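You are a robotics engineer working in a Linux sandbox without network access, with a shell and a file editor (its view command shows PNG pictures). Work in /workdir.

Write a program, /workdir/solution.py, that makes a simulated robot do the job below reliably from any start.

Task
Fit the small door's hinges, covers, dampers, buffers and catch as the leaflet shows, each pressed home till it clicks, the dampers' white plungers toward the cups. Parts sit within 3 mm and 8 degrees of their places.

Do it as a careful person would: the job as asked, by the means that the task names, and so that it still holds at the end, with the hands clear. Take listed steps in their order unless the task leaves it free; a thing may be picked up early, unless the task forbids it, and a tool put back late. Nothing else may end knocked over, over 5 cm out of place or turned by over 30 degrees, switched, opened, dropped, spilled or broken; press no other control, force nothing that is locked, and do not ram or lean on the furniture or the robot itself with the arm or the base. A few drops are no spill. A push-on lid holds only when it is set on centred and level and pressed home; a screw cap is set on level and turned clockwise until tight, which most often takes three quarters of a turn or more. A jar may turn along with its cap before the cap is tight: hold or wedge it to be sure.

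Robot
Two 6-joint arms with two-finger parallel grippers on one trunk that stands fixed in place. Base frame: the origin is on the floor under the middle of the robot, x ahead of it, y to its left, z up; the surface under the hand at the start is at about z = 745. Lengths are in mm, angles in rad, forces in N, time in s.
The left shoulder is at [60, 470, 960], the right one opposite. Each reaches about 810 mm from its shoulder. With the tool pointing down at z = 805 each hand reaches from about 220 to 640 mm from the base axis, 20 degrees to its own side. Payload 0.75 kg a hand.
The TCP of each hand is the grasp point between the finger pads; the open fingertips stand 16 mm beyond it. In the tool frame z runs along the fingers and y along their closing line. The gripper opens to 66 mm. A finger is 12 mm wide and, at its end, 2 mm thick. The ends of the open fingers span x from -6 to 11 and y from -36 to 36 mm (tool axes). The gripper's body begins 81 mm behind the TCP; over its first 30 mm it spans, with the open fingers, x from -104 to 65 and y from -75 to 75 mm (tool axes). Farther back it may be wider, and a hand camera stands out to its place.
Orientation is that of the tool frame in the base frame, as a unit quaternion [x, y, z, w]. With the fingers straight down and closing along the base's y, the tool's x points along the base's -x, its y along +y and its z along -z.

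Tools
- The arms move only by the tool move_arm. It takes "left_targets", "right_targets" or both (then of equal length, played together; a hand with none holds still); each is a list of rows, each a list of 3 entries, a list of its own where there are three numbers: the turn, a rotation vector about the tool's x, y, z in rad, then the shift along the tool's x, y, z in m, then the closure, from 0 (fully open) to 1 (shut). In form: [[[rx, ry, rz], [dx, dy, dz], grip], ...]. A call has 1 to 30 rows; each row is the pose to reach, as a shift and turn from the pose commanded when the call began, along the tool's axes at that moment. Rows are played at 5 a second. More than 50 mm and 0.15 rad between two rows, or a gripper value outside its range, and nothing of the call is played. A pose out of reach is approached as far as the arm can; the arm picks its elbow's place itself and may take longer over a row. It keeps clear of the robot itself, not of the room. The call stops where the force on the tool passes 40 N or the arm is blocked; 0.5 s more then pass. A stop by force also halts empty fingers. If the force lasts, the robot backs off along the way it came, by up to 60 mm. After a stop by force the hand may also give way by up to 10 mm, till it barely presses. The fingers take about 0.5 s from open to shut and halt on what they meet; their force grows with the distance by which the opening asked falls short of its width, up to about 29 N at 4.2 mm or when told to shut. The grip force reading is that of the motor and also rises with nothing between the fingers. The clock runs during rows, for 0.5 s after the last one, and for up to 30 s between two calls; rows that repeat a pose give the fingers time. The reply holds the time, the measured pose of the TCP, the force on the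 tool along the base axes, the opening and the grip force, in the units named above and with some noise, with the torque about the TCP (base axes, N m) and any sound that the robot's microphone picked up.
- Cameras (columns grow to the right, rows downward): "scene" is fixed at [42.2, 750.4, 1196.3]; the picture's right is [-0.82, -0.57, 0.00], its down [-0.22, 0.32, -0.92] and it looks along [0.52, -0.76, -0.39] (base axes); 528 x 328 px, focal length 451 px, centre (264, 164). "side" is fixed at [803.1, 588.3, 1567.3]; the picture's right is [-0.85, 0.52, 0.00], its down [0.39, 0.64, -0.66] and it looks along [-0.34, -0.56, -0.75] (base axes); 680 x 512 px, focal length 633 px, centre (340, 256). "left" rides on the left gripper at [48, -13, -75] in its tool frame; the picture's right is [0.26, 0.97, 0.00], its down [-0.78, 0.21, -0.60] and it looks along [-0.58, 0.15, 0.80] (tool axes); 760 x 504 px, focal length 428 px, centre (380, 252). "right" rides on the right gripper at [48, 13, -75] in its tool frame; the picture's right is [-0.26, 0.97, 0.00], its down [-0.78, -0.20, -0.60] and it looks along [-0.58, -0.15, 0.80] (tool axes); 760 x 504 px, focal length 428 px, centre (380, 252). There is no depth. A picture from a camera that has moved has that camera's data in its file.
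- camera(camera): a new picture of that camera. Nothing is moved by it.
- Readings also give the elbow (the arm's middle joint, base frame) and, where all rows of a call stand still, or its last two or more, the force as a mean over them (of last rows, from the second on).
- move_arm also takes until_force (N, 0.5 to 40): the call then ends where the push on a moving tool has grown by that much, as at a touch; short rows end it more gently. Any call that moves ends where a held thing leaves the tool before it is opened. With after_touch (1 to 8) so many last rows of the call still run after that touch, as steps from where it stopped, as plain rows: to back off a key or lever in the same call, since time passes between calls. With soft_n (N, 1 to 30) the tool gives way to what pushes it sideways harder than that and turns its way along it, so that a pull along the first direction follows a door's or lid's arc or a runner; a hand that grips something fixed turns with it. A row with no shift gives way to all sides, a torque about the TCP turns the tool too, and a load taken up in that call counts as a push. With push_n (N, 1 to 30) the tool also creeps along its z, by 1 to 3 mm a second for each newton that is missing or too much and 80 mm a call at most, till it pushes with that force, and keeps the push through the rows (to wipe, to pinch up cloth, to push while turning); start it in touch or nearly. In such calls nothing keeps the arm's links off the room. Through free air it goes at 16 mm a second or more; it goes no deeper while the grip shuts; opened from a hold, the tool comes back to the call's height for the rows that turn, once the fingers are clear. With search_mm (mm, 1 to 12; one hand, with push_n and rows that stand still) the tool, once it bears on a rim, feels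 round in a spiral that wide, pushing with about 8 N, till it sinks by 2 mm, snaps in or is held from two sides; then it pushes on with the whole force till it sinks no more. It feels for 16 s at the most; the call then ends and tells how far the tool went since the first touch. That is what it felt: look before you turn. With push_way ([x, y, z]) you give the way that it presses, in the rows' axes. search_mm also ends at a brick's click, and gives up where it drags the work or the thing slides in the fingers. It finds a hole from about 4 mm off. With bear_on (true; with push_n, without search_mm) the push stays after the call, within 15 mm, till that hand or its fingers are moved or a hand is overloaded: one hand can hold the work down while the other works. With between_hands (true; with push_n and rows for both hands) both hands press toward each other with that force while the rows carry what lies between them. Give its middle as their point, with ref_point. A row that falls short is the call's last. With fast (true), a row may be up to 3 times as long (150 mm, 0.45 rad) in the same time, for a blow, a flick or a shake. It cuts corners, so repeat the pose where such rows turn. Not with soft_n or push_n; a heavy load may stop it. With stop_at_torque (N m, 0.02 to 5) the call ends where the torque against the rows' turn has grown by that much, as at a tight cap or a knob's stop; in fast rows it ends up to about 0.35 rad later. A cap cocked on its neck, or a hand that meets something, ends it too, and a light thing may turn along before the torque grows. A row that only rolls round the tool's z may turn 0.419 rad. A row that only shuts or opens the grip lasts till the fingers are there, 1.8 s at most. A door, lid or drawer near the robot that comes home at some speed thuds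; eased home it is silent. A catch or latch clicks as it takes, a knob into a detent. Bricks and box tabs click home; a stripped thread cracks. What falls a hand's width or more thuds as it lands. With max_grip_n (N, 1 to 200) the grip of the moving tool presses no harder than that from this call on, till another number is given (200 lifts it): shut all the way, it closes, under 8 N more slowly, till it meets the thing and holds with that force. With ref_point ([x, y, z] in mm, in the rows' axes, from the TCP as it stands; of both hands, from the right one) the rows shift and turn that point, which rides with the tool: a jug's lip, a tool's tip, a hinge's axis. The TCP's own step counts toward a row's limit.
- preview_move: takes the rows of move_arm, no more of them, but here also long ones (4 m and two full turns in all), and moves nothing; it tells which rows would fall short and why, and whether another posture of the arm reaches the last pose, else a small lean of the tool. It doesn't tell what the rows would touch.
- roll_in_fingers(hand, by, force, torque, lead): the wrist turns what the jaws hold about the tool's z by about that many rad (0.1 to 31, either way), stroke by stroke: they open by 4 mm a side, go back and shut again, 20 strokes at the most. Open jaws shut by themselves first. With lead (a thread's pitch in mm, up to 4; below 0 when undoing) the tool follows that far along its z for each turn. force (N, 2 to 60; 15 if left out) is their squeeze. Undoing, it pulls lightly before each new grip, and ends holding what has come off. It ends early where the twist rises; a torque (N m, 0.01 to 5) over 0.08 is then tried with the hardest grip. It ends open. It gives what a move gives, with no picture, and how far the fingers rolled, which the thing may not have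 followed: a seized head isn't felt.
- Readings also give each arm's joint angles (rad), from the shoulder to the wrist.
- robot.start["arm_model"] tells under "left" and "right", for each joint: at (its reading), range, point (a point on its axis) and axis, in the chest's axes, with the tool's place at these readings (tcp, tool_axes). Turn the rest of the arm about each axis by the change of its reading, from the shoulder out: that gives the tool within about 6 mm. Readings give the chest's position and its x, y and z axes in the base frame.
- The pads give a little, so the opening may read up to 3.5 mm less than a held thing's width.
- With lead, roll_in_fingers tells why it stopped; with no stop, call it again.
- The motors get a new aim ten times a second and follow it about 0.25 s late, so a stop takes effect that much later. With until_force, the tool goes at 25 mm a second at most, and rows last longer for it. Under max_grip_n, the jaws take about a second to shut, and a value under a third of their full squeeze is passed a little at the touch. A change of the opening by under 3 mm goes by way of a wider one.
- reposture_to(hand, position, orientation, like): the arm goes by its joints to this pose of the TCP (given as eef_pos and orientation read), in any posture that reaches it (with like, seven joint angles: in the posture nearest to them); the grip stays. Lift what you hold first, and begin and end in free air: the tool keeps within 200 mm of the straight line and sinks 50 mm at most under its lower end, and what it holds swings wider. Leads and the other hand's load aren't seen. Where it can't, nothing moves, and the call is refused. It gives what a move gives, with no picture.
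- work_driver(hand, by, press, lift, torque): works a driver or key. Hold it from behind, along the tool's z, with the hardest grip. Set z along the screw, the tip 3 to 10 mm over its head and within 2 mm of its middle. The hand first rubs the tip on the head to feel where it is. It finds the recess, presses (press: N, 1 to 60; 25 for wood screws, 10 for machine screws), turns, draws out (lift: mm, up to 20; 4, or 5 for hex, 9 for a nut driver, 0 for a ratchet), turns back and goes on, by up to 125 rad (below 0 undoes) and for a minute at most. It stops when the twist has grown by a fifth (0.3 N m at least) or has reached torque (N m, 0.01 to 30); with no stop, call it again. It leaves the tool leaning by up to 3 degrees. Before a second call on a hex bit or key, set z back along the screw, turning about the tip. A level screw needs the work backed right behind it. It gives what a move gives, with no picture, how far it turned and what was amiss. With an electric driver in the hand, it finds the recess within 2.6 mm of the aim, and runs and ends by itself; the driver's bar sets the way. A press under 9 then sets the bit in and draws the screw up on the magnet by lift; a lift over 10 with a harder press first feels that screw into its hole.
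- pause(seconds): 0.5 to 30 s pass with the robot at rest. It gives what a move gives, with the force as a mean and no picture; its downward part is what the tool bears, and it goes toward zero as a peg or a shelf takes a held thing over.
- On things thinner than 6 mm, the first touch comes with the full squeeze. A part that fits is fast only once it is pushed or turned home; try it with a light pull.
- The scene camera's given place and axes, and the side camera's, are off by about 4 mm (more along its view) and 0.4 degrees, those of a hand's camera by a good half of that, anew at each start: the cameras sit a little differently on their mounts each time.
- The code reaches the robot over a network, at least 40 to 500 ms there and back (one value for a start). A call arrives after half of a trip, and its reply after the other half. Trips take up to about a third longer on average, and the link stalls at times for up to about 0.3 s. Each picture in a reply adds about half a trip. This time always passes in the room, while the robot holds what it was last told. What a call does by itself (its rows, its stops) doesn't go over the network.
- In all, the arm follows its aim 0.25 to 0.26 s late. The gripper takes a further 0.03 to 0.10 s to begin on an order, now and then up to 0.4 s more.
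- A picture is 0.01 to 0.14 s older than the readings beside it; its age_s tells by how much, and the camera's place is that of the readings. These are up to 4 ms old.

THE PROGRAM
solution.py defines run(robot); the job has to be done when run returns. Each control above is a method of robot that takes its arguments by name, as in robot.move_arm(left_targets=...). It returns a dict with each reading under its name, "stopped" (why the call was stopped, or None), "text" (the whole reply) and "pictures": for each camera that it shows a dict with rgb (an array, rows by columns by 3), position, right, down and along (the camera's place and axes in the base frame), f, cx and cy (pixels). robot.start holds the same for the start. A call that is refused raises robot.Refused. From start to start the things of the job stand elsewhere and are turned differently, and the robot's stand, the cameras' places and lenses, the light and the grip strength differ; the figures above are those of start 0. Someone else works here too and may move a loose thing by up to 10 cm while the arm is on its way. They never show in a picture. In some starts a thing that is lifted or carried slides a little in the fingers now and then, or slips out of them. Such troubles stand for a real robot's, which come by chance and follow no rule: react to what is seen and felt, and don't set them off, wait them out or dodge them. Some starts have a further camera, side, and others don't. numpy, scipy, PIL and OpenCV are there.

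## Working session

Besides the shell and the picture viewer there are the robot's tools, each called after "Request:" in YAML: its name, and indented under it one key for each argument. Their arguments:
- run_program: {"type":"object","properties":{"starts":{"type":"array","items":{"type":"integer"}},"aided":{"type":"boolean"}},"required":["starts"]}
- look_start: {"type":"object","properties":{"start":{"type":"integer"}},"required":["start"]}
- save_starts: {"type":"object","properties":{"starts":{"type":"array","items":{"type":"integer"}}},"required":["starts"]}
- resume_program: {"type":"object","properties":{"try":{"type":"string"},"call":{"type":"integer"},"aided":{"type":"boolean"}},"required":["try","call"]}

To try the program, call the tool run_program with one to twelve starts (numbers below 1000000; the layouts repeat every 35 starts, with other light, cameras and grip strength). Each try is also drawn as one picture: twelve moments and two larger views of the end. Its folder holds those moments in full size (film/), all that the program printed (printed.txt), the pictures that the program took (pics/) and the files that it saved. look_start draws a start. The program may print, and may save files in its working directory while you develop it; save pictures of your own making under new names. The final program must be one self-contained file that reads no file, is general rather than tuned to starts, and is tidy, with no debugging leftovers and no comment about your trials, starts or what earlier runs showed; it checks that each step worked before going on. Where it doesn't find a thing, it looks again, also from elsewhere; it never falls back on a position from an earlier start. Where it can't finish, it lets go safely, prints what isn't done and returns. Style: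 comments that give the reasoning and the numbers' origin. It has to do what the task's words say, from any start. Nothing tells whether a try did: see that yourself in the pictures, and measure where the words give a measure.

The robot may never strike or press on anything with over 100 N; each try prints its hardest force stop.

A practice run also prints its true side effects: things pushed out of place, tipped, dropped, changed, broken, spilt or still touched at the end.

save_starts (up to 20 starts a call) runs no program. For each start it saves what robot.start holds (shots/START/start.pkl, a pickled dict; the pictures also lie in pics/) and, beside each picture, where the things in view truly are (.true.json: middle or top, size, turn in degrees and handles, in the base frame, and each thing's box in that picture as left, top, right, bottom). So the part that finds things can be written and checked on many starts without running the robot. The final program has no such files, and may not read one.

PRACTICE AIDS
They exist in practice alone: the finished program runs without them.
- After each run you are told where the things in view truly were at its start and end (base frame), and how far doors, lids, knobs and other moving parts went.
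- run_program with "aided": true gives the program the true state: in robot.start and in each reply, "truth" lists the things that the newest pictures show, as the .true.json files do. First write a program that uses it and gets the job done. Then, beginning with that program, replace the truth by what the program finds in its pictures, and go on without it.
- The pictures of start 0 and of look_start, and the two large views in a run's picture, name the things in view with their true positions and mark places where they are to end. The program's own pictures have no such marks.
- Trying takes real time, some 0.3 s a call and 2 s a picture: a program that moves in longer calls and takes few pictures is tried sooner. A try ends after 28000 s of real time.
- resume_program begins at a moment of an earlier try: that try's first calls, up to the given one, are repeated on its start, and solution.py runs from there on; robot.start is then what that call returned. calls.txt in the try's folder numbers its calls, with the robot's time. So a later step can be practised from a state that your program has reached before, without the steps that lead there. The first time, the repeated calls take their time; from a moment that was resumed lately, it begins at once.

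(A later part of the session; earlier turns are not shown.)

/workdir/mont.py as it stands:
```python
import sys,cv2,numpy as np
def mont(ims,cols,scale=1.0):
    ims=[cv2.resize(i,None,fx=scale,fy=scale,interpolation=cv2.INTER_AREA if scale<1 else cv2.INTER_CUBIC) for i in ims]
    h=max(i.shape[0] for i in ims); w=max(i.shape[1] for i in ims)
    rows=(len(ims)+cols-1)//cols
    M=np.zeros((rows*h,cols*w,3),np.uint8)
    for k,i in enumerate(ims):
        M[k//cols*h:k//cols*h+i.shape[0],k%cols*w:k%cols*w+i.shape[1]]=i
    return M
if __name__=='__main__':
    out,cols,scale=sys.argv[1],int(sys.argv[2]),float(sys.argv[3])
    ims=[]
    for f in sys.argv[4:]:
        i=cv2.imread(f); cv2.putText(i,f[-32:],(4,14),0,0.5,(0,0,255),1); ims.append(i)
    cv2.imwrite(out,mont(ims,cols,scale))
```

Request:
resume_program:
  try: "040_start143"
  call: 785
  aided: true

```text
start 143: the program ran to its end; ended at 1314 s after 6 calls; force stops 0; side effects: none; picture: runs/041_start143/film.png
truly, at the start (base frame, mm): press-in hinge middle [377.0, 165.0, 767.0], turned -121.0 degrees; press-in hinge middle [395.0, -113.0, 770.0], turned 40.0 degrees; cup cover middle [570.0, 225.0, 768.0], turned -90.0 degrees; cup cover middle [570.0, -265.0, 768.0], turned -90.0 degrees; hinge damper middle [508.0, 227.0, 772.0], turned -173.0 degrees; hinge damper middle [391.0, -360.0, 767.0], turned -115.0 degrees; door buffer middle [351.0, 304.0, 754.0], turned -141.0 degrees; door buffer middle [429.0, -198.0, 766.0], turned -110.0 degrees; magnet catch middle [406.0, -413.0, 754.0], turned -155.0 degrees; door jig board middle [520.0, -20.0, 763.0], turned -90.0 degrees; small cabinet door middle [553.0, -20.0, 766.0], turned -90.0 degrees
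truly, at the end (base frame, mm): press-in hinge middle [450.0, 90.0, 785.0], turned -90.0 degrees; press-in hinge middle [451.0, -130.0, 785.0], turned -90.0 degrees; cup cover middle [493.0, 90.0, 780.0], turned -90.0 degrees; cup cover middle [494.0, -130.0, 780.0], turned -89.0 degrees; hinge damper middle [441.0, 90.0, 805.0], turned -90.0 degrees; hinge damper middle [442.0, -130.0, 805.0], turned -89.0 degrees; door buffer middle [627.0, -174.0, 777.0], turned 118.0 degrees; door buffer middle [626.0, 136.0, 777.0], turned -63.0 degrees; magnet catch middle [626.0, -19.0, 776.0], turned -101.0 degrees; small cabinet door middle [553.0, -19.0, 766.0], turned -90.0 degrees; door jig board middle [520.0, -20.0, 763.0], turned -90.0 degrees; door leaflet middle [794.0, -8.0, 878.0], turned -91.0 degrees
[324.5, 311.9, 1014.0] [321.7, -348.8, 1014.3]
[450, 200, 950] {'name': 'door buffer', 'centre': [627.0, -174.0, 777.0], 'size': [14.0, 13.0, 18.0], 'yaw': 118.0, 'tilt': 0, 'foot_top_z': [768.0, 786.0]}
[450, 200, 950] {'name': 'door buffer', 'centre': [626.0, 136.0, 777.0], 'size': [14.0, 13.0, 18.0], 'yaw': -63.0, 'tilt': 0, 'foot_top_z': [768.0, 786.0]}
[500, 180, 920] {'name': 'door buffer', 'centre': [627.0, -174.0, 777.0], 'size': [14.0, 13.0, 18.0], 'yaw': 118.0, 'tilt': 0, 'foot_top_z': [768.0, 786.0]}
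[500, 180, 920] {'name': 'door buffer', 'centre': [626.0, 136.0, 777.0], 'size': [14.0, 13.0, 18.0], 'yaw': -63.0, 'tilt': 0, 'foot_top_z': [768.0, 786.0]}
[500, 130, 920] {'name': 'door buffer', 'centre': [627.0, -174.0, 777.0], 'size': [14.0, 13.0, 18.0], 'yaw': 118.0, 'tilt': 0, 'foot_top_z': [768.0, 786.0]}
[500, 130, 920] {'name': 'door buffer', 'centre': [626.0, 136.0, 777.0], 'size': [14.0, 13.0, 18.0], 'yaw': -63.0, 'tilt': 0, 'foot_top_z': [768.0, 786.0]}
```

Request:
resume_program:
  try: "040_start150"
  call: 1007
  aided: true

```text
start 150: the program ran to its end; ended at 1377 s after 6 calls; force stops 0; side effects: none; picture: runs/042_start150/film.png
truly, at the start (base frame, mm): press-in hinge middle [382.0, 210.0, 762.0], turned 41.0 degrees; press-in hinge middle [601.0, -391.0, 762.0], turned -110.0 degrees; cup cover middle [570.0, 225.0, 768.0], turned -90.0 degrees; cup cover middle [570.0, -265.0, 768.0], turned -90.0 degrees; hinge damper middle [391.0, 21.0, 767.0], turned 165.0 degrees; hinge damper middle [352.0, -148.0, 757.0], turned 175.0 degrees; door buffer middle [690.0, 255.0, 754.0], turned 39.0 degrees; door buffer middle [526.0, -416.0, 754.0], turned -42.0 degrees; magnet catch middle [423.0, -325.0, 766.0], turned -5.0 degrees; door jig board middle [520.0, -20.0, 763.0], turned -90.0 degrees; small cabinet door middle [553.0, -20.0, 766.0], turned -90.0 degrees; door leaflet middle [783.0, -68.0, 878.0], turned -92.0 degrees
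truly, at the end (base frame, mm): press-in hinge middle [451.0, 90.0, 785.0], turned -90.0 degrees; press-in hinge middle [451.0, -130.0, 785.0], turned -90.0 degrees; cup cover middle [494.0, 90.0, 780.0], turned -89.0 degrees; cup cover middle [493.0, -130.0, 780.0], turned -90.0 degrees; hinge damper middle [442.0, 90.0, 805.0], turned -90.0 degrees; hinge damper middle [441.0, -130.0, 805.0], turned -90.0 degrees; door buffer middle [626.0, -175.0, 777.0], turned 49.0 degrees; door buffer middle [627.0, 135.0, 777.0], turned 167.0 degrees; magnet catch middle [627.0, -20.0, 776.0], turned -59.0 degrees; small cabinet door middle [554.0, -20.0, 766.0], turned -90.0 degrees; door jig board middle [520.0, -20.0, 763.0], turned -90.0 degrees; door leaflet middle [783.0, -68.0, 878.0], turned -92.0 degrees
[323.1, 311.6, 1015.5] [322.8, -349.0, 1013.1]
[450, 200, 950] {'name': 'door buffer', 'centre': [626.0, -175.0, 777.0], 'size': [14.0, 13.0, 18.0], 'yaw': 49.0, 'tilt': 0, 'foot_top_z': [768.0, 786.0]}
[450, 200, 950] {'name': 'door buffer', 'centre': [627.0, 135.0, 777.0], 'size': [14.0, 13.0, 18.0], 'yaw': 167.0, 'tilt': 0, 'foot_top_z': [768.0, 786.0]}
[500, 180, 920] {'name': 'door buffer', 'centre': [626.0, -175.0, 777.0], 'size': [14.0, 13.0, 18.0], 'yaw': 49.0, 'tilt': 0, 'foot_top_z': [768.0, 786.0]}
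[500, 180, 920] {'name': 'door buffer', 'centre': [627.0, 135.0, 777.0], 'size': [14.0, 13.0, 18.0], 'yaw': 167.0, 'tilt': 0, 'foot_top_z': [768.0, 786.0]}
[500, 130, 920] {'name': 'door buffer', 'centre': [626.0, -175.0, 777.0], 'size': [14.0, 13.0, 18.0], 'yaw': 49.0, 'tilt': 0, 'foot_top_z': [768.0, 786.0]}
[500, 130, 920] {'name': 'door buffer', 'centre': [627.0, 135.0, 777.0], 'size': [14.0, 13.0, 18.0], 'yaw': 167.0, 'tilt': 0, 'foot_top_z': [768.0, 786.0]}
```

```bash
cd /workdir && cp built_v9.py solution.py
```

```text
(no output)
```

```bash
cd /workdir && cmp solution.py built_v9.py && cmp solution.py runs/040_start152/solution.py && echo "solution.py = tested v9"; cat runs/040_start152/printed.txt; grep -v -E "move_arm$|camera$" runs/040_start152/calls.txt | grep -v preview | head -20; ls runs/040_start152/pics/*.png | sort -t/ -k4 -n | sed 's/.*\///' | tr '\n' ' '
```

```text
solution.py = tested v9
setback: stopped in row 2 (right hand): the force on the tool passed its limit at 40 N (the readings are from after the stop); the commanded pose is now the measured one
setback: the arm fell short
All parts are home.
000_left.png 000_right.png 000_scene.png 000_side.png 004_left.png 006_left.png 009_left.png 011_left.png 013_left.png 016_left.png 020_right.png 022_right.png 024_right.png 027_right.png 029_right.png 031_right.png 034_right.png 038_right.png 040_right.png 048_left.png 078_left.png 079_right.png 117_left.png 118_right.png 122_left.png 124_left.png 128_left.png 133_right.png 167_right.png 168_left.png 206_right.png 207_left.png 209_left.png 212_left.png 215_left.png 218_left.png 264_left.png 265_right.png 282_left.png 283_right.png 285_right.png 287_right.png 291_right.png 294_right.png 324_right.png 325_left.png 339_right.png 340_left.png 343_right.png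 347_right.png 350_right.png 354_right.png 386_right.png 400_right.png 404_right.png 406_right.png 411_left.png 436_left.png 437_right.png 460_left.png 461_right.png 465_left.png 467_left.png 470_left.png 473_left.png 490_left.png 504_left.png 507_left.png 509_left.png 514_left.png 533_left.png 550_right.png 552_right.png 555_right.png 559_right.png 586_right.png 587_left.png 615_right.png 616_left.png 618_left.png 621_left.png 623_left.png 626_left.png 651_left.png 652_right.png 679_left.png 680_right.png 682_right.png 685_right.png 687_right.png 692_right.png 708_right.png 726_right.png 729_right.png 731_right.png 734_right.png 761_right.png 762_left.png 805_right.png 806_left.png 813_right.png 836_right.png 839_right.png 842_right.png 845_right.png 847_right.png 850_right.png 853_right.png 877_right.png 878_left.png 906_right.png 932_right.png 934_right.png 937_right.png 
```

View /workdir/runs/040_start152/film.png

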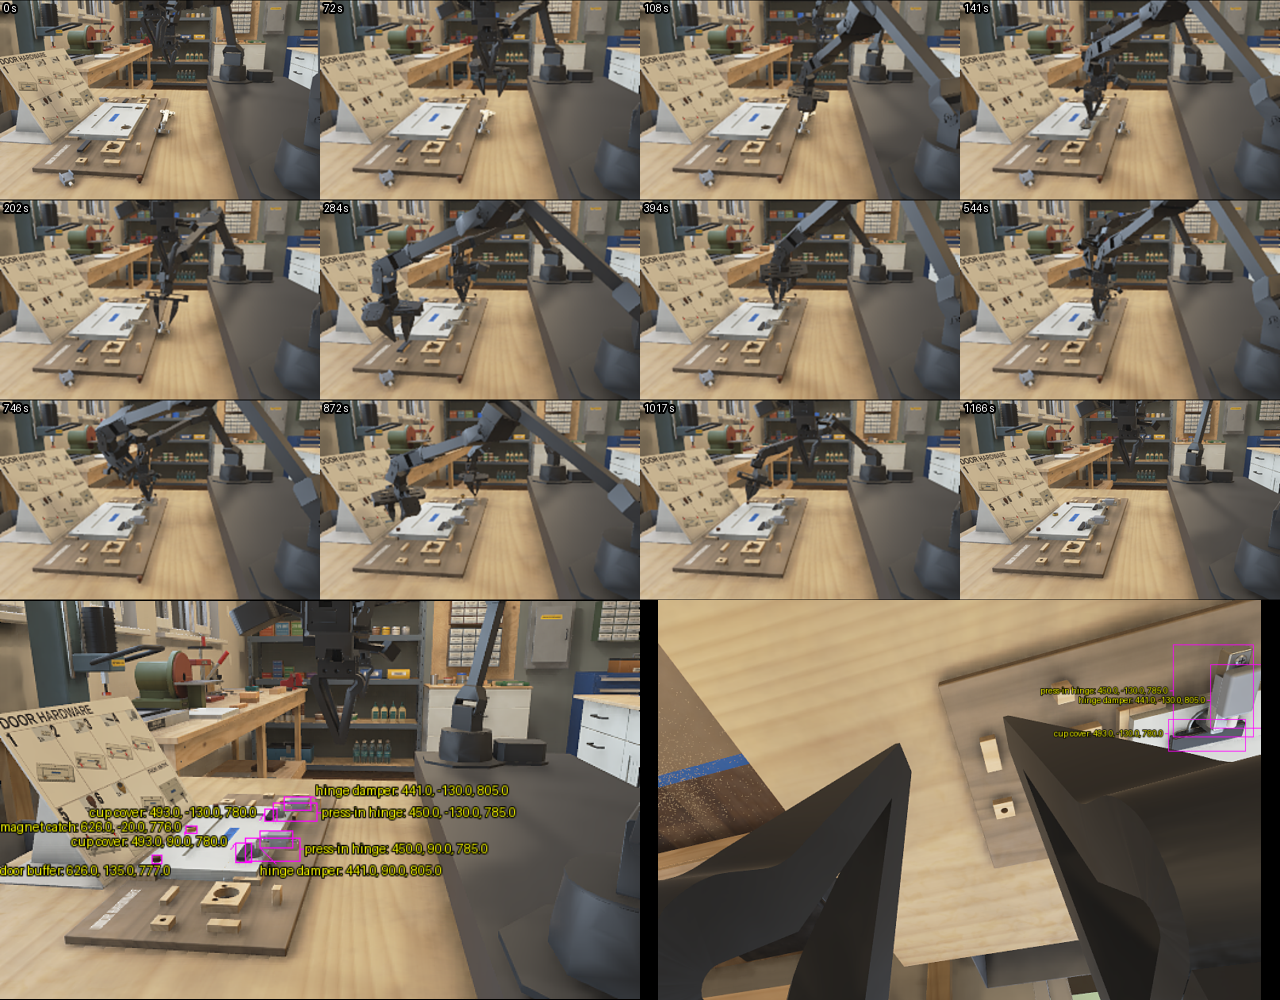

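```bash
cd /workdir && sed -n '/^def run/,$p' solution.py; grep -n "fell short\|setback" solution.py; python3 mont.py v/c152.png 4 0.42 $(for n in 761_right 762_left 805_right 806_left 813_right 836_right 839_right 842_right 845_right 847_right 850_right 853_right 877_right 878_left 906_right 932_right 934_right 937_right; do echo runs/040_start152/pics/$n.png; done); awk '{d=$2-p; p=$2; print $1,$2,$4,d}' runs/040_start152/calls.txt | sed -n '735,886p' | awk '{printf "%s:%s(%.1f) ", $1, substr($3,1,3), $4}'
```

```text
def run(robot):
    pictures = robot.start['pictures']
    fixed = [name for name in ('scene', 'side') if name in pictures]
    views = [View(pictures[name]) for name in fixed]
    # If the first pictures do not show the jig and its leaflet: new ones, and then the hands' cameras too.
    for again in (fixed, fixed + list(HANDS), []):
        jig = find_jig(views)
        leaflet = None if jig is None else find_leaflet(views, jig)
        if leaflet is not None:
            break
        views = [View(robot.camera(camera=name)['pictures'][name]) for name in again]
    else:
        return print('Nothing is done: the jig and its leaflet are not in sight.')
    job = Job(robot, jig, leaflet)
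    job.work()
    undone = ', '.join(seat.name for seat in job.undone())
    print(f'Not done: {undone}.' if undone else 'All parts are home.')
8:Each step is checked, and after a setback the hands are freed and the part is looked for anew.
820:                raise Setback(reply['stopped'] or 'the arm fell short')
2135:        """After a setback: what is still held is put away, and the hands are lifted clear."""
2141:            except Setback as setback:
2165:        """Takes a step; False if it ends in a setback."""
2168:        except (Setback, np.linalg.LinAlgError) as setback:
2169:            print('setback:', setback)
735:mov(0.8) 736:mov(0.7) 737:mov(0.8) 738:mov(0.8) 739:mov(0.8) 740:mov(0.8) 741:mov(0.8) 742:mov(0.8) 743:mov(0.8) 744:mov(0.8) 745:mov(0.8) 746:mov(0.7) 747:mov(0.9) 748:mov(0.7) 749:mov(0.9) 750:mov(1.2) 751:mov(1.2) 752:mov(1.2) 753:mov(2.2) 754:cam(0.1) 755:cam(0.1) 756:mov(1.2) 757:mov(1.6) 758:mov(4.9) 759:mov(1.0) 760:mov(4.7) 761:mov(4.4) 762:cam(0.1) 763:mov(1.3) 764:mov(0.8) 765:mov(0.8) 766:mov(0.7) 767:mov(0.8) 768:mov(0.8) 769:mov(0.8) 770:mov(0.8) 771:mov(1.0) 772:mov(0.9) 773:mov(0.8) 774:mov(0.8) 775:mov(0.8) 776:mov(1.0) 777:mov(0.8) 778:mov(0.7) 779:mov(1.0) 780:mov(2.2) 781:mov(1.1) 782:mov(1.4) 783:mov(2.6) 784:cam(0.0) 785:mov(4.8) 786:mov(0.8) 787:cam(0.1) 788:mov(4.7) 789:mov(0.8) 790:cam(0.0) 791:mov(4.9) 792:mov(1.0) 793:cam(0.1) 794:mov(4.5) 795:cam(0.1) 796:mov(4.7) 797:mov(1.4) 798:cam(0.1) 799:mov(2.0) 800:mov(4.1) 801:cam(0.1) 802:mov(0.8) 803:mov(0.8) 804:mov(0.8) 805:mov(0.8) 806:mov(0.8) 807:mov(0.8) 808:mov(0.8) 809:mov(0.7) 810:mov(0.8) 811:mov(1.0) 812:mov(2.3) 813:mov(1.8) 814:mov(1.4) 815:mov(4.6) 816:mov(0.8) 817:mov(4.8) 818:mov(0.8) 819:mov(0.8) 820:mov(0.7) 821:mov(0.8) 822:mov(0.8) 823:mov(1.2) 824:cam(0.1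) 825:cam(0.1) 826:mov(1.0) 827:mov(0.9) 828:mov(0.8) 829:mov(0.8) 830:mov(0.8) 831:mov(0.8) 832:mov(0.8) 833:mov(0.8) 834:mov(0.7) 835:mov(0.8) 836:mov(0.8) 837:mov(0.8) 838:mov(0.8) 839:mov(0.8) 840:mov(0.8) 841:mov(0.7) 842:mov(0.8) 843:mov(0.8) 844:mov(0.8) 845:mov(1.4) 846:mov(1.2) 847:mov(1.2) 848:mov(1.4) 849:mov(1.4) 850:mov(2.2) 851:mov(2.0) 852:mov(3.8) 853:cam(0.1) 854:mov(1.2) 855:mov(0.8) 856:mov(0.8) 857:mov(0.8) 858:mov(0.8) 859:mov(0.8) 860:mov(0.8) 861:mov(0.8) 862:mov(0.8) 863:mov(0.7) 864:mov(0.8) 865:mov(0.8) 866:mov(0.9) 867:mov(0.8) 868:mov(0.8) 869:mov(0.9) 870:mov(0.8) 871:mov(0.8) 872:mov(0.8) 873:mov(0.9) 874:mov(2.2) 875:mov(1.1) 876:mov(1.6) 877:mov(2.4) 878:cam(0.1) 879:mov(4.3) 880:cam(0.1) 881:mov(4.7) 882:mov(1.0) 883:cam(0.0) 884:mov(4.8) 885:mov(0.8) 886:mov(4.4) 
```

View /workdir/v/c152.png

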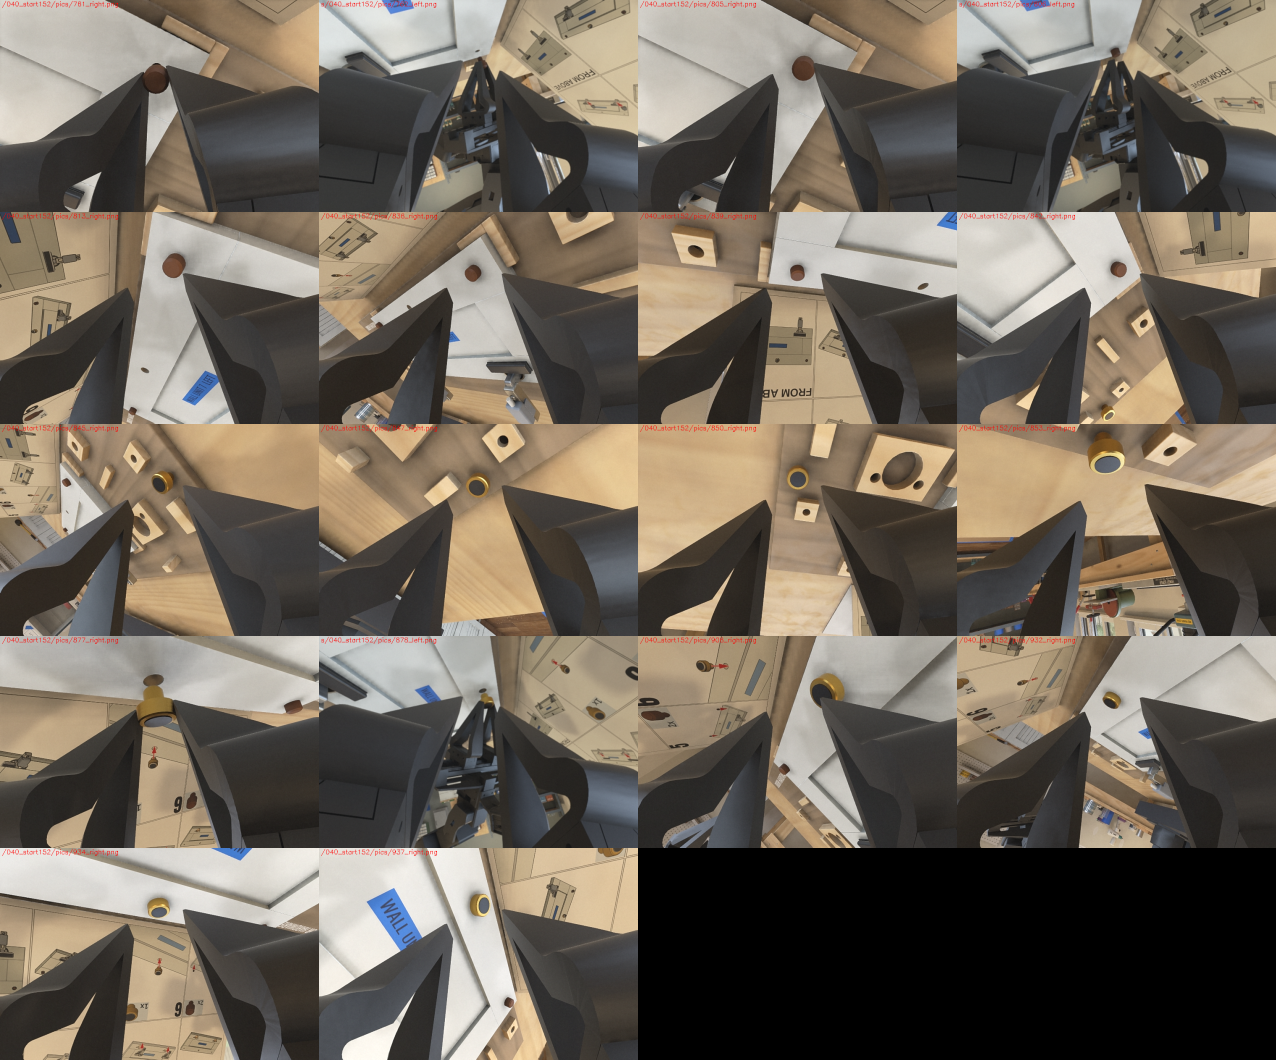

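```bash
cd /workdir && python3 mont.py v/c152b.png 4 0.42 $(for n in 133_right 167_right 168_left 206_right 207_left 265_right 283_right 294_right 324_right 339_right 343_right 354_right 386_right 400_right 406_right 411_left 437_right 461_right 559_right 586_right 615_right 652_right 692_right 708_right; do echo runs/040_start152/pics/$n.png; done); sed -n 795,835p solution.py; sed -n 2130,2186p solution.py
```

```text
        """The level way from the shoulder to a point of the jig's frame."""
        return (point - apply(self.to_jig, self.shoulder)) * [1, 1, 0]

    def bearing(self, point):
        return np.degrees(np.arctan2(*self.toward(point)[1::-1]))

    def rates(self, point):
        """How the hand turns, and this point of it moves, with each joint (in the jig's axes)."""
        T, twists = self.chain(self.joints + self.errors[:6])
        tool = self.tool()
        return adjoint(shift(-apply(tool, point)) @ tool @ inv(T)) @ twists

    def play(self, aims, grips=None):
        """Sends aims for the joints as rows of move_arm."""
        aims = np.clip(aims, *(self.stops.T + self.SAG))
        aims = [step for last, aim in zip([self.aim, *aims], aims) for step in self.between(last, aim, 48.)]
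        grips = grips or [self.grip] * len(aims)
        for first in range(0, len(aims), 20):      # 20 rows turn by less than half a turn
            origin = inv(self.chain(self.aim - self.SAG)[0])
            steps = [untwist(origin @ self.chain(aim - self.SAG)[0]) for aim in aims[first:first + 20]]
            rows = [[s[:3].tolist(), (s[3:] / 1000).tolist(), float(g)] for s, g in zip(steps, grips[first:])]
            reply = self.cell.call('move_arm', **{self.name + '_targets': rows})
            self.aim, self.grip = aims[first + len(rows) - 1], rows[-1][2]
            if reply['stopped'] or 'out of reach' in reply['text']:
                self.aim = self.joints + self.SAG * bool(reply['stopped'])
                raise Setback(reply['stopped'] or 'the arm fell short')

    def between(self, first, last, stride=45.):
        """Joint angles after first up to last, no more than stride mm and 0.13 rad apart."""
        for n in itertools.count(1):
            steps = np.linspace(first, last, n + 1)
            poses = [self.chain(joints)[0] for joints in steps]
            moves = np.array([untwist(inv(a) @ b) for a, b in zip(poses, poses[1:])])
            if norm(moves[:, 3:]).max() < stride and norm(moves[:, :3]).max() < .13:
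                return list(steps[1:])

    def follow(self, path):
        """Moves along joint waypoints, leading each joint by its friction.

        At the end the lead is taken back, which stops the joints from creeping on.
        """
            self.insert(move.arm, seat, tool, grasps.widths[move.grasp])
        else:
            self.set_down(move.arm, tool)

    def free_hands(self):
        """After a setback: what is still held is put away, and the hands are lifted clear."""
        for arm in self.arms:
            try:
                self.check_grip(arm)
                if arm.load:
                    self.put_away(arm)
            except Setback as setback:
                if arm.load:      # down as far as it goes, wherever that is
                    self.heard.clear()
                    arm.lower(shift(0, 0, -self.headroom(arm, arm.tool())) @ arm.tool(), within=3)
            if arm.load or arm.grip > .95:
                self.let_go(arm)

    def fill(self, seat):
        """One step toward having a part home in this seat."""
        self.free_hands()
        if any(part.lost for part in self.parts) or all(part.kind is not seat.kind for part in self.loose(seat)):
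            self.survey()
            if len(self.parts) < len(self.seats):
                self.survey()
        part = self.standing(seat)
        if part and part.pokes < 2:
            self.poke(part, seat)
        else:
            self.carry(seat)

    def undone(self):
        return [seat for seat in self.seats if not getattr(self.standing(seat), 'fast', False)]

    def attempt(self, step, *arguments):
        """Takes a step; False if it ends in a setback."""
        try:
            step(*arguments)
        except (Setback, np.linalg.LinAlgError) as setback:
            print('setback:', setback)
            return False
        return True

    def withdraw(self):
        self.free_hands()
        for arm in self.arms:
            self.park(arm)

    def work(self):
        """Fills the seats in their order, and stops at one that will not be filled."""
        while self.undone() and self.undone()[0].tries < self.PATIENCE:
            seat = self.undone()[0]
            seat.tries += 1
            self.attempt(self.fill, seat)
        for _ in range(3):
            if self.attempt(self.withdraw):
                break
```

View /workdir/v/c152b.png

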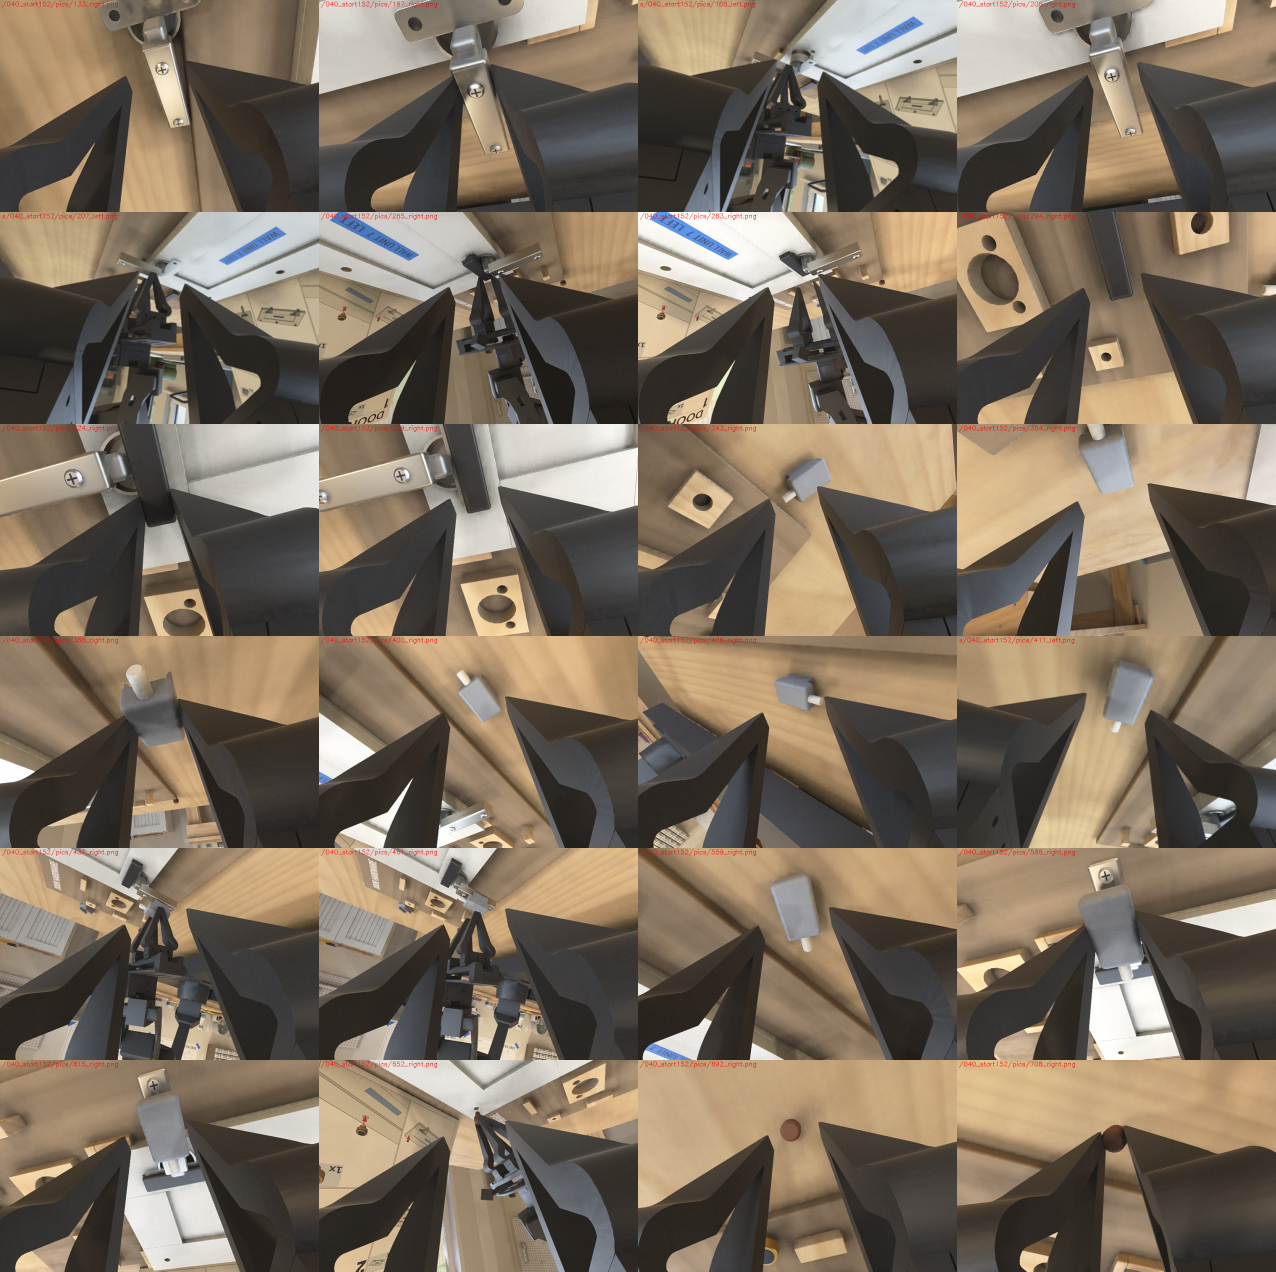

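Request:
run_program:
  starts: [153,154,155,156,157,158,159,160,161,162,163,164]

```text
start 153: the program ran to its end; ended at 946 s after 675 calls; force stops 0; side effects: none; picture: runs/043_start153/film.png
truly, at the start (base frame, mm): press-in hinge middle [430.0, 326.0, 762.0], turned 0.0 degrees; press-in hinge middle [384.0, -167.0, 767.0], turned -89.0 degrees; cup cover middle [570.0, 175.0, 768.0], turned -90.0 degrees; cup cover middle [570.0, -315.0, 768.0], turned -90.0 degrees; hinge damper middle [629.0, 206.0, 767.0], turned -112.0 degrees; hinge damper middle [566.0, -483.0, 755.0], turned -85.0 degrees; door buffer middle [583.0, 323.0, 754.0], turned -180.0 degrees; door buffer middle [413.0, -407.0, 766.0], turned -94.0 degrees; magnet catch middle [454.0, -470.0, 754.0], turned 133.0 degrees; door jig board middle [520.0, -70.0, 763.0], turned -90.0 degrees; small cabinet door middle [553.0, -70.0, 766.0], turned -90.0 degrees
truly, at the end (base frame, mm): press-in hinge middle [450.0, 40.0, 785.0], turned -91.0 degrees; press-in hinge middle [450.0, -180.0, 785.0], turned -90.0 degrees; cup cover middle [493.0, 40.0, 780.0], turned -90.0 degrees; cup cover middle [493.0, -180.0, 780.0], turned -90.0 degrees; hinge damper middle [441.0, 40.0, 805.0], turned -90.0 degrees; hinge damper middle [441.0, -180.0, 805.0], turned -90.0 degrees; door buffer middle [626.0, 85.0, 777.0], turned 122.0 degrees; door buffer middle [626.0, -225.0, 777.0], turned 135.0 degrees; magnet catch middle [626.0, -70.0, 776.0], turned -25.0 degrees
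All parts are home.

start 154: the program ran to its end; ended at 1394 s after 837 calls; force stops 0; side effects: none; picture: runs/043_start154/film.png
truly, at the start (base frame, mm): press-in hinge middle [396.0, 71.0, 770.0], turned -168.0 degrees; press-in hinge middle [520.0, -445.0, 759.0], turned -95.0 degrees; cup cover middle [570.0, 175.0, 768.0], turned -90.0 degrees; cup cover middle [570.0, -315.0, 768.0], turned -90.0 degrees; hinge damper middle [409.0, 330.0, 755.0], turned -34.0 degrees; hinge damper middle [393.0, -457.0, 757.0], turned -121.0 degrees; door buffer middle [441.0, 144.0, 766.0], turned 28.0 degrees; door buffer middle [625.0, -420.0, 766.0], turned 149.0 degrees; magnet catch middle [422.0, -183.0, 766.0], turned -34.0 degrees; door jig board middle [520.0, -70.0, 763.0], turned -90.0 degrees; small cabinet door middle [553.0, -70.0, 766.0], turned -90.0 degrees
truly, at the end (base frame, mm): press-in hinge middle [450.0, 40.0, 785.0], turned -90.0 degrees; press-in hinge middle [450.0, -181.0, 785.0], turned -90.0 degrees; cup cover middle [492.0, -180.0, 780.0], turned -90.0 degrees; cup cover middle [493.0, 40.0, 780.0], turned -90.0 degrees; hinge damper middle [441.0, 40.0, 805.0], turned -90.0 degrees; hinge damper middle [440.0, -181.0, 805.0], turned -90.0 degrees; door buffer middle [626.0, 84.0, 777.0], turned -7.0 degrees; door buffer middle [625.0, -226.0, 777.0], turned 179.0 degrees; magnet catch middle [626.0, -71.0, 776.0], turned 7.0 degrees
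All parts are home.

start 155: the program ran to its end; ended at 2713 s after 1199 calls; force stops 0; side effects: none; picture: runs/043_start155/film.png
truly, at the start (base frame, mm): press-in hinge middle [456.0, 278.0, 770.0], turned 92.0 degrees; press-in hinge middle [702.0, -324.0, 759.0], turned 15.0 degrees; cup cover middle [570.0, 225.0, 768.0], turned -90.0 degrees; cup cover middle [570.0, -265.0, 768.0], turned -90.0 degrees; hinge damper middle [601.0, 302.0, 767.0], turned 94.0 degrees; hinge damper middle [533.0, -397.0, 757.0], turned -103.0 degrees; door buffer middle [474.0, 394.0, 754.0], turned -79.0 degrees; door buffer middle [446.0, -413.0, 754.0], turned 121.0 degrees; magnet catch middle [534.0, -303.0, 766.0], turned 124.0 degrees; door jig board middle [520.0, -20.0, 763.0], turned -90.0 degrees; small cabinet door middle [553.0, -20.0, 766.0], turned -90.0 degrees
truly, at the end (base frame, mm): press-in hinge middle [450.0, 90.0, 785.0], turned -90.0 degrees; press-in hinge middle [770.0, -282.0, 765.0], turned -160.0 degrees; cup cover middle [570.0, 225.0, 768.0], turned -90.0 degrees; cup cover middle [570.0, -265.0, 768.0], turned -90.0 degrees; hinge damper middle [601.0, 302.0, 767.0], turned 94.0 degrees; hinge damper middle [533.0, -397.0, 757.0], turned -103.0 degrees; door buffer middle [474.0, 394.0, 754.0], turned -79.0 degrees; door buffer middle [446.0, -413.0, 754.0], turned 121.0 degrees; magnet catch middle [534.0, -303.0, 766.0], turned 124.0 degrees
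setback: stopped in row 11 (right hand): the held thing left the tool; the commanded pose is now the measured one
setback: no way to take the hinge
setback: no way to take the hinge
setback: no way to take the hinge
setback: stopped in row 2 (right hand): the held thing left the tool; the commanded pose is now the measured one
setback: no way to take the hinge
setback: the hinge is not where it was
setback: no hinge is in sight
setback: no way to take the hinge
setback: the hinge is not where it was
setback: the hinge is not where it was
setback: no way to take the hinge
setback: the hinge is not where it was
setback: no way to take the hinge
setback: no way to take the hinge
setback: no way to take the hinge
setback: no hinge is in sight
setback: the hinge is not where it was
setback: no way to take the hinge
setback: no way to take the hinge
setback: no way to take the hinge
setback: no way to take the hinge
setback: no hinge is in sight
setback: the hinge is not where it was
Not done: the right hinge, the left cover, the right cover, the left damper, the right damper, the left buffer, the right buffer, the catch.

start 156: the program ran to its end; ended at 1000 s after 727 calls; force stops 0; side effects: none; picture: runs/043_start156/film.png
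truly, at the start (base frame, mm): press-in hinge middle [384.0, 168.0, 762.0], turned 118.0 degrees; press-in hinge middle [475.0, -411.0, 759.0], turned -106.0 degrees; cup cover middle [570.0, 225.0, 768.0], turned -90.0 degrees; cup cover middle [570.0, -265.0, 768.0], turned -90.0 degrees; hinge damper middle [477.0, 364.0, 755.0], turned -120.0 degrees; hinge damper middle [342.0, -309.0, 757.0], turned -46.0 degrees; door buffer middle [622.0, 299.0, 766.0], turned -56.0 degrees; door buffer middle [401.0, -207.0, 766.0], turned -17.0 degrees; magnet catch middle [572.0, -431.0, 754.0], turned 110.0 degrees; door jig board middle [520.0, -20.0, 763.0], turned -90.0 degrees; small cabinet door middle [553.0, -20.0, 766.0], turned -90.0 degrees
truly, at the end (base frame, mm): press-in hinge middle [449.0, 90.0, 785.0], turned -90.0 degrees; press-in hinge middle [449.0, -130.0, 785.0], turned -90.0 degrees; cup cover middle [492.0, 90.0, 780.0], turned -90.0 degrees; cup cover middle [492.0, -130.0, 780.0], turned -90.0 degrees; hinge damper middle [440.0, 90.0, 805.0], turned -90.0 degrees; hinge damper middle [440.0, -130.0, 805.0], turned -90.0 degrees; door buffer middle [625.0, 135.0, 777.0], turned -103.0 degrees; door buffer middle [625.0, -175.0, 777.0], turned 74.0 degrees; magnet catch middle [625.0, -20.0, 776.0], turned -158.0 degrees
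setback: the arm fell short
All parts are home.

start 157: the program ran to its end; ended at 1178 s after 851 calls; force stops 0; side effects: none; picture: runs/043_start157/film.png
truly, at the start (base frame, mm): press-in hinge middle [381.0, 209.0, 762.0], turned 67.0 degrees; press-in hinge middle [348.0, 71.0, 761.0], turned -140.0 degrees; cup cover middle [570.0, 225.0, 768.0], turned -90.0 degrees; cup cover middle [570.0, -265.0, 768.0], turned -90.0 degrees; hinge damper middle [597.0, 364.0, 756.0], turned 52.0 degrees; hinge damper middle [592.0, -427.0, 755.0], turned -107.0 degrees; door buffer middle [546.0, 356.0, 754.0], turned 113.0 degrees; door buffer middle [371.0, -151.0, 754.0], turned 83.0 degrees; magnet catch middle [366.0, -357.0, 754.0], turned -80.0 degrees; door jig board middle [520.0, -20.0, 763.0], turned -90.0 degrees; small cabinet door middle [553.0, -20.0, 766.0], turned -90.0 degrees
truly, at the end (base frame, mm): press-in hinge middle [451.0, 90.0, 785.0], turned -90.0 degrees; press-in hinge middle [451.0, -130.0, 785.0], turned -90.0 degrees; cup cover middle [494.0, 90.0, 780.0], turned -90.0 degrees; cup cover middle [494.0, -130.0, 780.0], turned -90.0 degrees; hinge damper middle [442.0, 90.0, 805.0], turned -90.0 degrees; hinge damper middle [442.0, -129.0, 805.0], turned -90.0 degrees; door buffer middle [627.0, -175.0, 777.0], turned 119.0 degrees; magnet catch middle [627.0, -20.0, 776.0], turned 156.0 degrees
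All parts are home.

start 158: the program ran to its end; ended at 1094 s after 813 calls; force stops 0; side effects: none; picture: runs/043_start158/film.png
truly, at the start (base frame, mm): press-in hinge middle [348.0, 218.0, 761.0], turned -48.0 degrees; press-in hinge middle [357.0, -128.0, 759.0], turned -172.0 degrees; cup cover middle [570.0, 325.0, 768.0], turned -90.0 degrees; cup cover middle [570.0, -165.0, 768.0], turned -90.0 degrees; hinge damper middle [634.0, 409.0, 767.0], turned -159.0 degrees; hinge damper middle [645.0, -268.0, 767.0], turned -155.0 degrees; door buffer middle [593.0, 487.0, 754.0], turned 35.0 degrees; magnet catch middle [338.0, -269.0, 754.0], turned 45.0 degrees; door jig board middle [520.0, 80.0, 763.0], turned -90.0 degrees; small cabinet door middle [553.0, 80.0, 766.0], turned -90.0 degrees; door leaflet middle [783.0, 31.0, 878.0], turned -91.0 degrees
truly, at the end (base frame, mm): press-in hinge middle [450.0, -30.0, 785.0], turned -90.0 degrees; press-in hinge middle [450.0, 190.0, 785.0], turned -90.0 degrees; cup cover middle [492.0, 189.0, 780.0], turned -90.0 degrees; cup cover middle [492.0, -31.0, 780.0], turned -90.0 degrees; hinge damper middle [440.0, 190.0, 805.0], turned -91.0 degrees; hinge damper middle [440.0, -30.0, 805.0], turned -90.0 degrees; door buffer middle [625.0, 234.0, 777.0], turned -5.0 degrees; door buffer middle [625.0, -76.0, 777.0], turned 73.0 degrees; magnet catch middle [625.0, 79.0, 776.0], turned 86.0 degrees
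All parts are home.

start 159: the program ran to its end; ended at 1290 s after 928 calls; force stops 0; side effects: none; picture: runs/043_start159/film.png
truly, at the start (base frame, mm): press-in hinge middle [374.0, 241.0, 767.0], turned -148.0 degrees; press-in hinge middle [351.0, 101.0, 761.0], turned -147.0 degrees; cup cover middle [570.0, 275.0, 768.0], turned -90.0 degrees; cup cover middle [570.0, -215.0, 768.0], turned -90.0 degrees; hinge damper middle [539.0, 407.0, 758.0], turned 145.0 degrees; hinge damper middle [410.0, -91.0, 767.0], turned -37.0 degrees; door buffer middle [392.0, 422.0, 754.0], turned 12.0 degrees; door buffer middle [391.0, -29.0, 766.0], turned -125.0 degrees; magnet catch middle [420.0, -147.0, 766.0], turned -103.0 degrees; door jig board middle [520.0, 30.0, 763.0], turned -90.0 degrees; small cabinet door middle [553.0, 30.0, 766.0], turned -90.0 degrees; door leaflet middle [787.0, 1.0, 878.0], turned -92.0 degrees
truly, at the end (base frame, mm): press-in hinge middle [450.0, 139.0, 785.0], turned -90.0 degrees; press-in hinge middle [451.0, -81.0, 785.0], turned -90.0 degrees; cup cover middle [493.0, 139.0, 780.0], turned -90.0 degrees; cup cover middle [494.0, -81.0, 780.0], turned -89.0 degrees; hinge damper middle [441.0, 139.0, 805.0], turned -90.0 degrees; hinge damper middle [442.0, -81.0, 805.0], turned -90.0 degrees; door buffer middle [626.0, 185.0, 777.0], turned 138.0 degrees; door buffer middle [627.0, -125.0, 777.0], turned -99.0 degrees; magnet catch middle [626.0, 30.0, 776.0], turned -38.0 degrees
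setback: the hinge is not where it was
All parts are home.

start 160: the program ran to its end; ended at 2005 s after 1292 calls; force stops 0; side effects: none; picture: runs/043_start160/film.png
truly, at the start (base frame, mm): press-in hinge middle [410.0, 380.0, 767.0], turned -101.0 degrees; press-in hinge middle [732.0, -244.0, 761.0], turned 11.0 degrees; cup cover middle [620.0, 325.0, 768.0], turned -90.0 degrees; cup cover middle [620.0, -165.0, 768.0], turned -90.0 degrees; hinge damper middle [472.0, 475.0, 757.0], turned -129.0 degrees; hinge damper middle [464.0, -67.0, 767.0], turned -115.0 degrees; door buffer middle [623.0, 456.0, 754.0], turned 49.0 degrees; door buffer middle [473.0, -246.0, 766.0], turned -161.0 degrees; magnet catch middle [590.0, -340.0, 754.0], turned -81.0 degrees; door jig board middle [570.0, 80.0, 763.0], turned -90.0 degrees; small cabinet door middle [603.0, 80.0, 766.0], turned -90.0 degrees
truly, at the end (base frame, mm): press-in hinge middle [501.0, 190.0, 785.0], turned -90.0 degrees; press-in hinge middle [500.0, -30.0, 785.0], turned -90.0 degrees; cup cover middle [543.0, 190.0, 780.0], turned -90.0 degrees; cup cover middle [543.0, -30.0, 780.0], turned -90.0 degrees; hinge damper middle [491.0, -30.0, 805.0], turned -90.0 degrees; hinge damper middle [491.0, 190.0, 805.0], turned -90.0 degrees; door buffer middle [676.0, 235.0, 777.0], turned 89.0 degrees; door buffer middle [676.0, -75.0, 777.0], turned -107.0 degrees; magnet catch middle [676.0, 80.0, 776.0], turned -51.0 degrees
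setback: the damper has moved
setback: the damper is not where it was
setback: the hinge has moved
setback: the hinge is not where it was
setback: the fingers missed the hinge
setback: the fingers missed the hinge
setback: the cover has slid too far in the fingers
All parts are home.

start 161: the program ran to its end; ended at 2042 s after 1243 calls; force stops 0; side effects: none; picture: runs/043_start161/film.png
truly, at the start (base frame, mm): press-in hinge middle [348.0, 302.0, 761.0], turned -140.0 degrees; press-in hinge middle [374.0, -99.0, 767.0], turned -135.0 degrees; cup cover middle [570.0, 225.0, 768.0], turned -90.0 degrees; cup cover middle [570.0, -265.0, 768.0], turned -90.0 degrees; hinge damper middle [398.0, 66.0, 767.0], turned -68.0 degrees; hinge damper middle [429.0, -298.0, 767.0], turned 107.0 degrees; door buffer middle [500.0, 304.0, 764.0], turned -96.0 degrees; door buffer middle [450.0, -248.0, 766.0], turned 30.0 degrees; magnet catch middle [534.0, -280.0, 766.0], turned 136.0 degrees; door jig board middle [520.0, -20.0, 763.0], turned -90.0 degrees; small cabinet door middle [553.0, -20.0, 766.0], turned -90.0 degrees
truly, at the end (base frame, mm): press-in hinge middle [450.0, 90.0, 785.0], turned -90.0 degrees; press-in hinge middle [451.0, -130.0, 785.0], turned -90.0 degrees; cup cover middle [493.0, 90.0, 780.0], turned -90.0 degrees; cup cover middle [493.0, -130.0, 780.0], turned -90.0 degrees; hinge damper middle [441.0, 90.0, 805.0], turned -90.0 degrees; hinge damper middle [441.0, -130.0, 805.0], turned -90.0 degrees; door buffer middle [626.0, 136.0, 777.0], turned -130.0 degrees; door buffer middle [627.0, -174.0, 777.0], turned 58.0 degrees; magnet catch middle [626.0, -19.0, 776.0], turned 147.0 degrees
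setback: stopped in row 14 (left hand): the held thing left the tool; the commanded pose is now the measured one
setback: the hinge is not where it was
setback: stopped in row 4 (left hand): the held thing left the tool; the commanded pose is now the measured one
setback: the hinge is not where it was
setback: the hinge is not where it was
setback: stopped in row 8 (right hand): the held thing left the tool; the commanded pose is now the measured one
setback: stopped in row 10 (right hand): the held thing left the tool; the commanded pose is now the measured one
All parts are home.

start 162: the program ran to its end; ended at 1336 s after 985 calls; force stops 0; side effects: none; picture: runs/043_start162/film.png
truly, at the start (base frame, mm): press-in hinge middle [590.0, 306.0, 759.0], turned 156.0 degrees; press-in hinge middle [396.0, -92.0, 770.0], turned 147.0 degrees; cup cover middle [570.0, 125.0, 768.0], turned -90.0 degrees; cup cover middle [570.0, -365.0, 768.0], turned -90.0 degrees; hinge damper middle [619.0, 175.0, 767.0], turned 34.0 degrees; hinge damper middle [418.0, -444.0, 767.0], turned -172.0 degrees; door buffer middle [350.0, 223.0, 754.0], turned -64.0 degrees; door buffer middle [350.0, -376.0, 754.0], turned 39.0 degrees; magnet catch middle [398.0, -221.0, 766.0], turned -37.0 degrees; door jig board middle [520.0, -120.0, 763.0], turned -90.0 degrees; small cabinet door middle [553.0, -120.0, 766.0], turned -90.0 degrees
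truly, at the end (base frame, mm): press-in hinge middle [451.0, -10.0, 785.0], turned -90.0 degrees; press-in hinge middle [451.0, -230.0, 785.0], turned -90.0 degrees; cup cover middle [494.0, -230.0, 780.0], turned -90.0 degrees; cup cover middle [493.0, -10.0, 780.0], turned -90.0 degrees; hinge damper middle [442.0, -230.0, 805.0], turned -90.0 degrees; hinge damper middle [441.0, -10.0, 805.0], turned -89.0 degrees; door buffer middle [626.0, 35.0, 777.0], turned -116.0 degrees; door buffer middle [627.0, -275.0, 777.0], turned 125.0 degrees; magnet catch middle [627.0, -120.0, 776.0], turned 60.0 degrees
setback: the damper has moved
setback: the damper is not where it was
All parts are home.

start 163: the program ran to its end; ended at 1113 s after 643 calls; force stops 0; side effects: none; picture: runs/043_start163/film.png
truly, at the start (base frame, mm): press-in hinge middle [360.0, 20.0, 759.0], turned -3.0 degrees; press-in hinge middle [381.0, -263.0, 767.0], turned -148.0 degrees; cup cover middle [570.0, 225.0, 768.0], turned -90.0 degrees; cup cover middle [570.0, -265.0, 768.0], turned -90.0 degrees; hinge damper middle [573.0, 363.0, 758.0], turned -1.0 degrees; hinge damper middle [656.0, -320.0, 767.0], turned -126.0 degrees; door buffer middle [453.0, 273.0, 766.0], turned -169.0 degrees; door buffer middle [521.0, -426.0, 754.0], turned 103.0 degrees; magnet catch middle [391.0, -375.0, 766.0], turned -71.0 degrees; door jig board middle [520.0, -20.0, 763.0], turned -90.0 degrees; small cabinet door middle [553.0, -20.0, 766.0], turned -90.0 degrees
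truly, at the end (base frame, mm): press-in hinge middle [450.0, 90.0, 785.0], turned -90.0 degrees; press-in hinge middle [450.0, -130.0, 785.0], turned -90.0 degrees; cup cover middle [493.0, 90.0, 780.0], turned -90.0 degrees; cup cover middle [492.0, -130.0, 780.0], turned -90.0 degrees; hinge damper middle [441.0, 90.0, 805.0], turned -90.0 degrees; hinge damper middle [440.0, -130.0, 805.0], turned -90.0 degrees; door buffer middle [626.0, 135.0, 777.0], turned -98.0 degrees; door buffer middle [625.0, -175.0, 777.0], turned -172.0 degrees; magnet catch middle [625.0, -20.0, 776.0], turned 36.0 degrees
All parts are home.

start 164: the program ran to its end; ended at 1670 s after 1049 calls; force stops 0; side effects: none; picture: runs/043_start164/film.png
truly, at the start (base frame, mm): press-in hinge middle [410.0, 126.0, 759.0], turned -3.0 degrees; press-in hinge middle [493.0, -349.0, 762.0], turned 143.0 degrees; cup cover middle [620.0, 275.0, 768.0], turned -90.0 degrees; cup cover middle [620.0, -215.0, 768.0], turned -90.0 degrees; hinge damper middle [466.0, 430.0, 755.0], turned -17.0 degrees; hinge damper middle [404.0, -57.0, 757.0], turned 100.0 degrees; door buffer middle [570.0, 422.0, 754.0], turned 103.0 degrees; door buffer middle [614.0, -361.0, 754.0], turned 66.0 degrees; magnet catch middle [683.0, -296.0, 766.0], turned -132.0 degrees; door jig board middle [570.0, 30.0, 763.0], turned -90.0 degrees; small cabinet door middle [603.0, 30.0, 766.0], turned -90.0 degrees
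truly, at the end (base frame, mm): press-in hinge middle [488.0, 163.0, 785.0], turned -90.0 degrees; press-in hinge middle [488.0, -57.0, 785.0], turned -90.0 degrees; cup cover middle [531.0, 163.0, 780.0], turned -90.0 degrees; cup cover middle [531.0, -57.0, 780.0], turned -90.0 degrees; hinge damper middle [479.0, 163.0, 805.0], turned -90.0 degrees; hinge damper middle [479.0, -57.0, 805.0], turned -90.0 degrees; door buffer middle [664.0, 208.0, 777.0], turned 12.0 degrees; door buffer middle [664.0, -102.0, 777.0], turned 21.0 degrees; magnet catch middle [664.0, 53.0, 776.0], turned 94.0 degrees
setback: the fingers missed the damper
setback: the fingers missed the damper
setback: the fingers missed the damper
setback: the fingers missed the damper
setback: the fingers missed the damper
setback: the fingers missed the damper
All parts are home.
```

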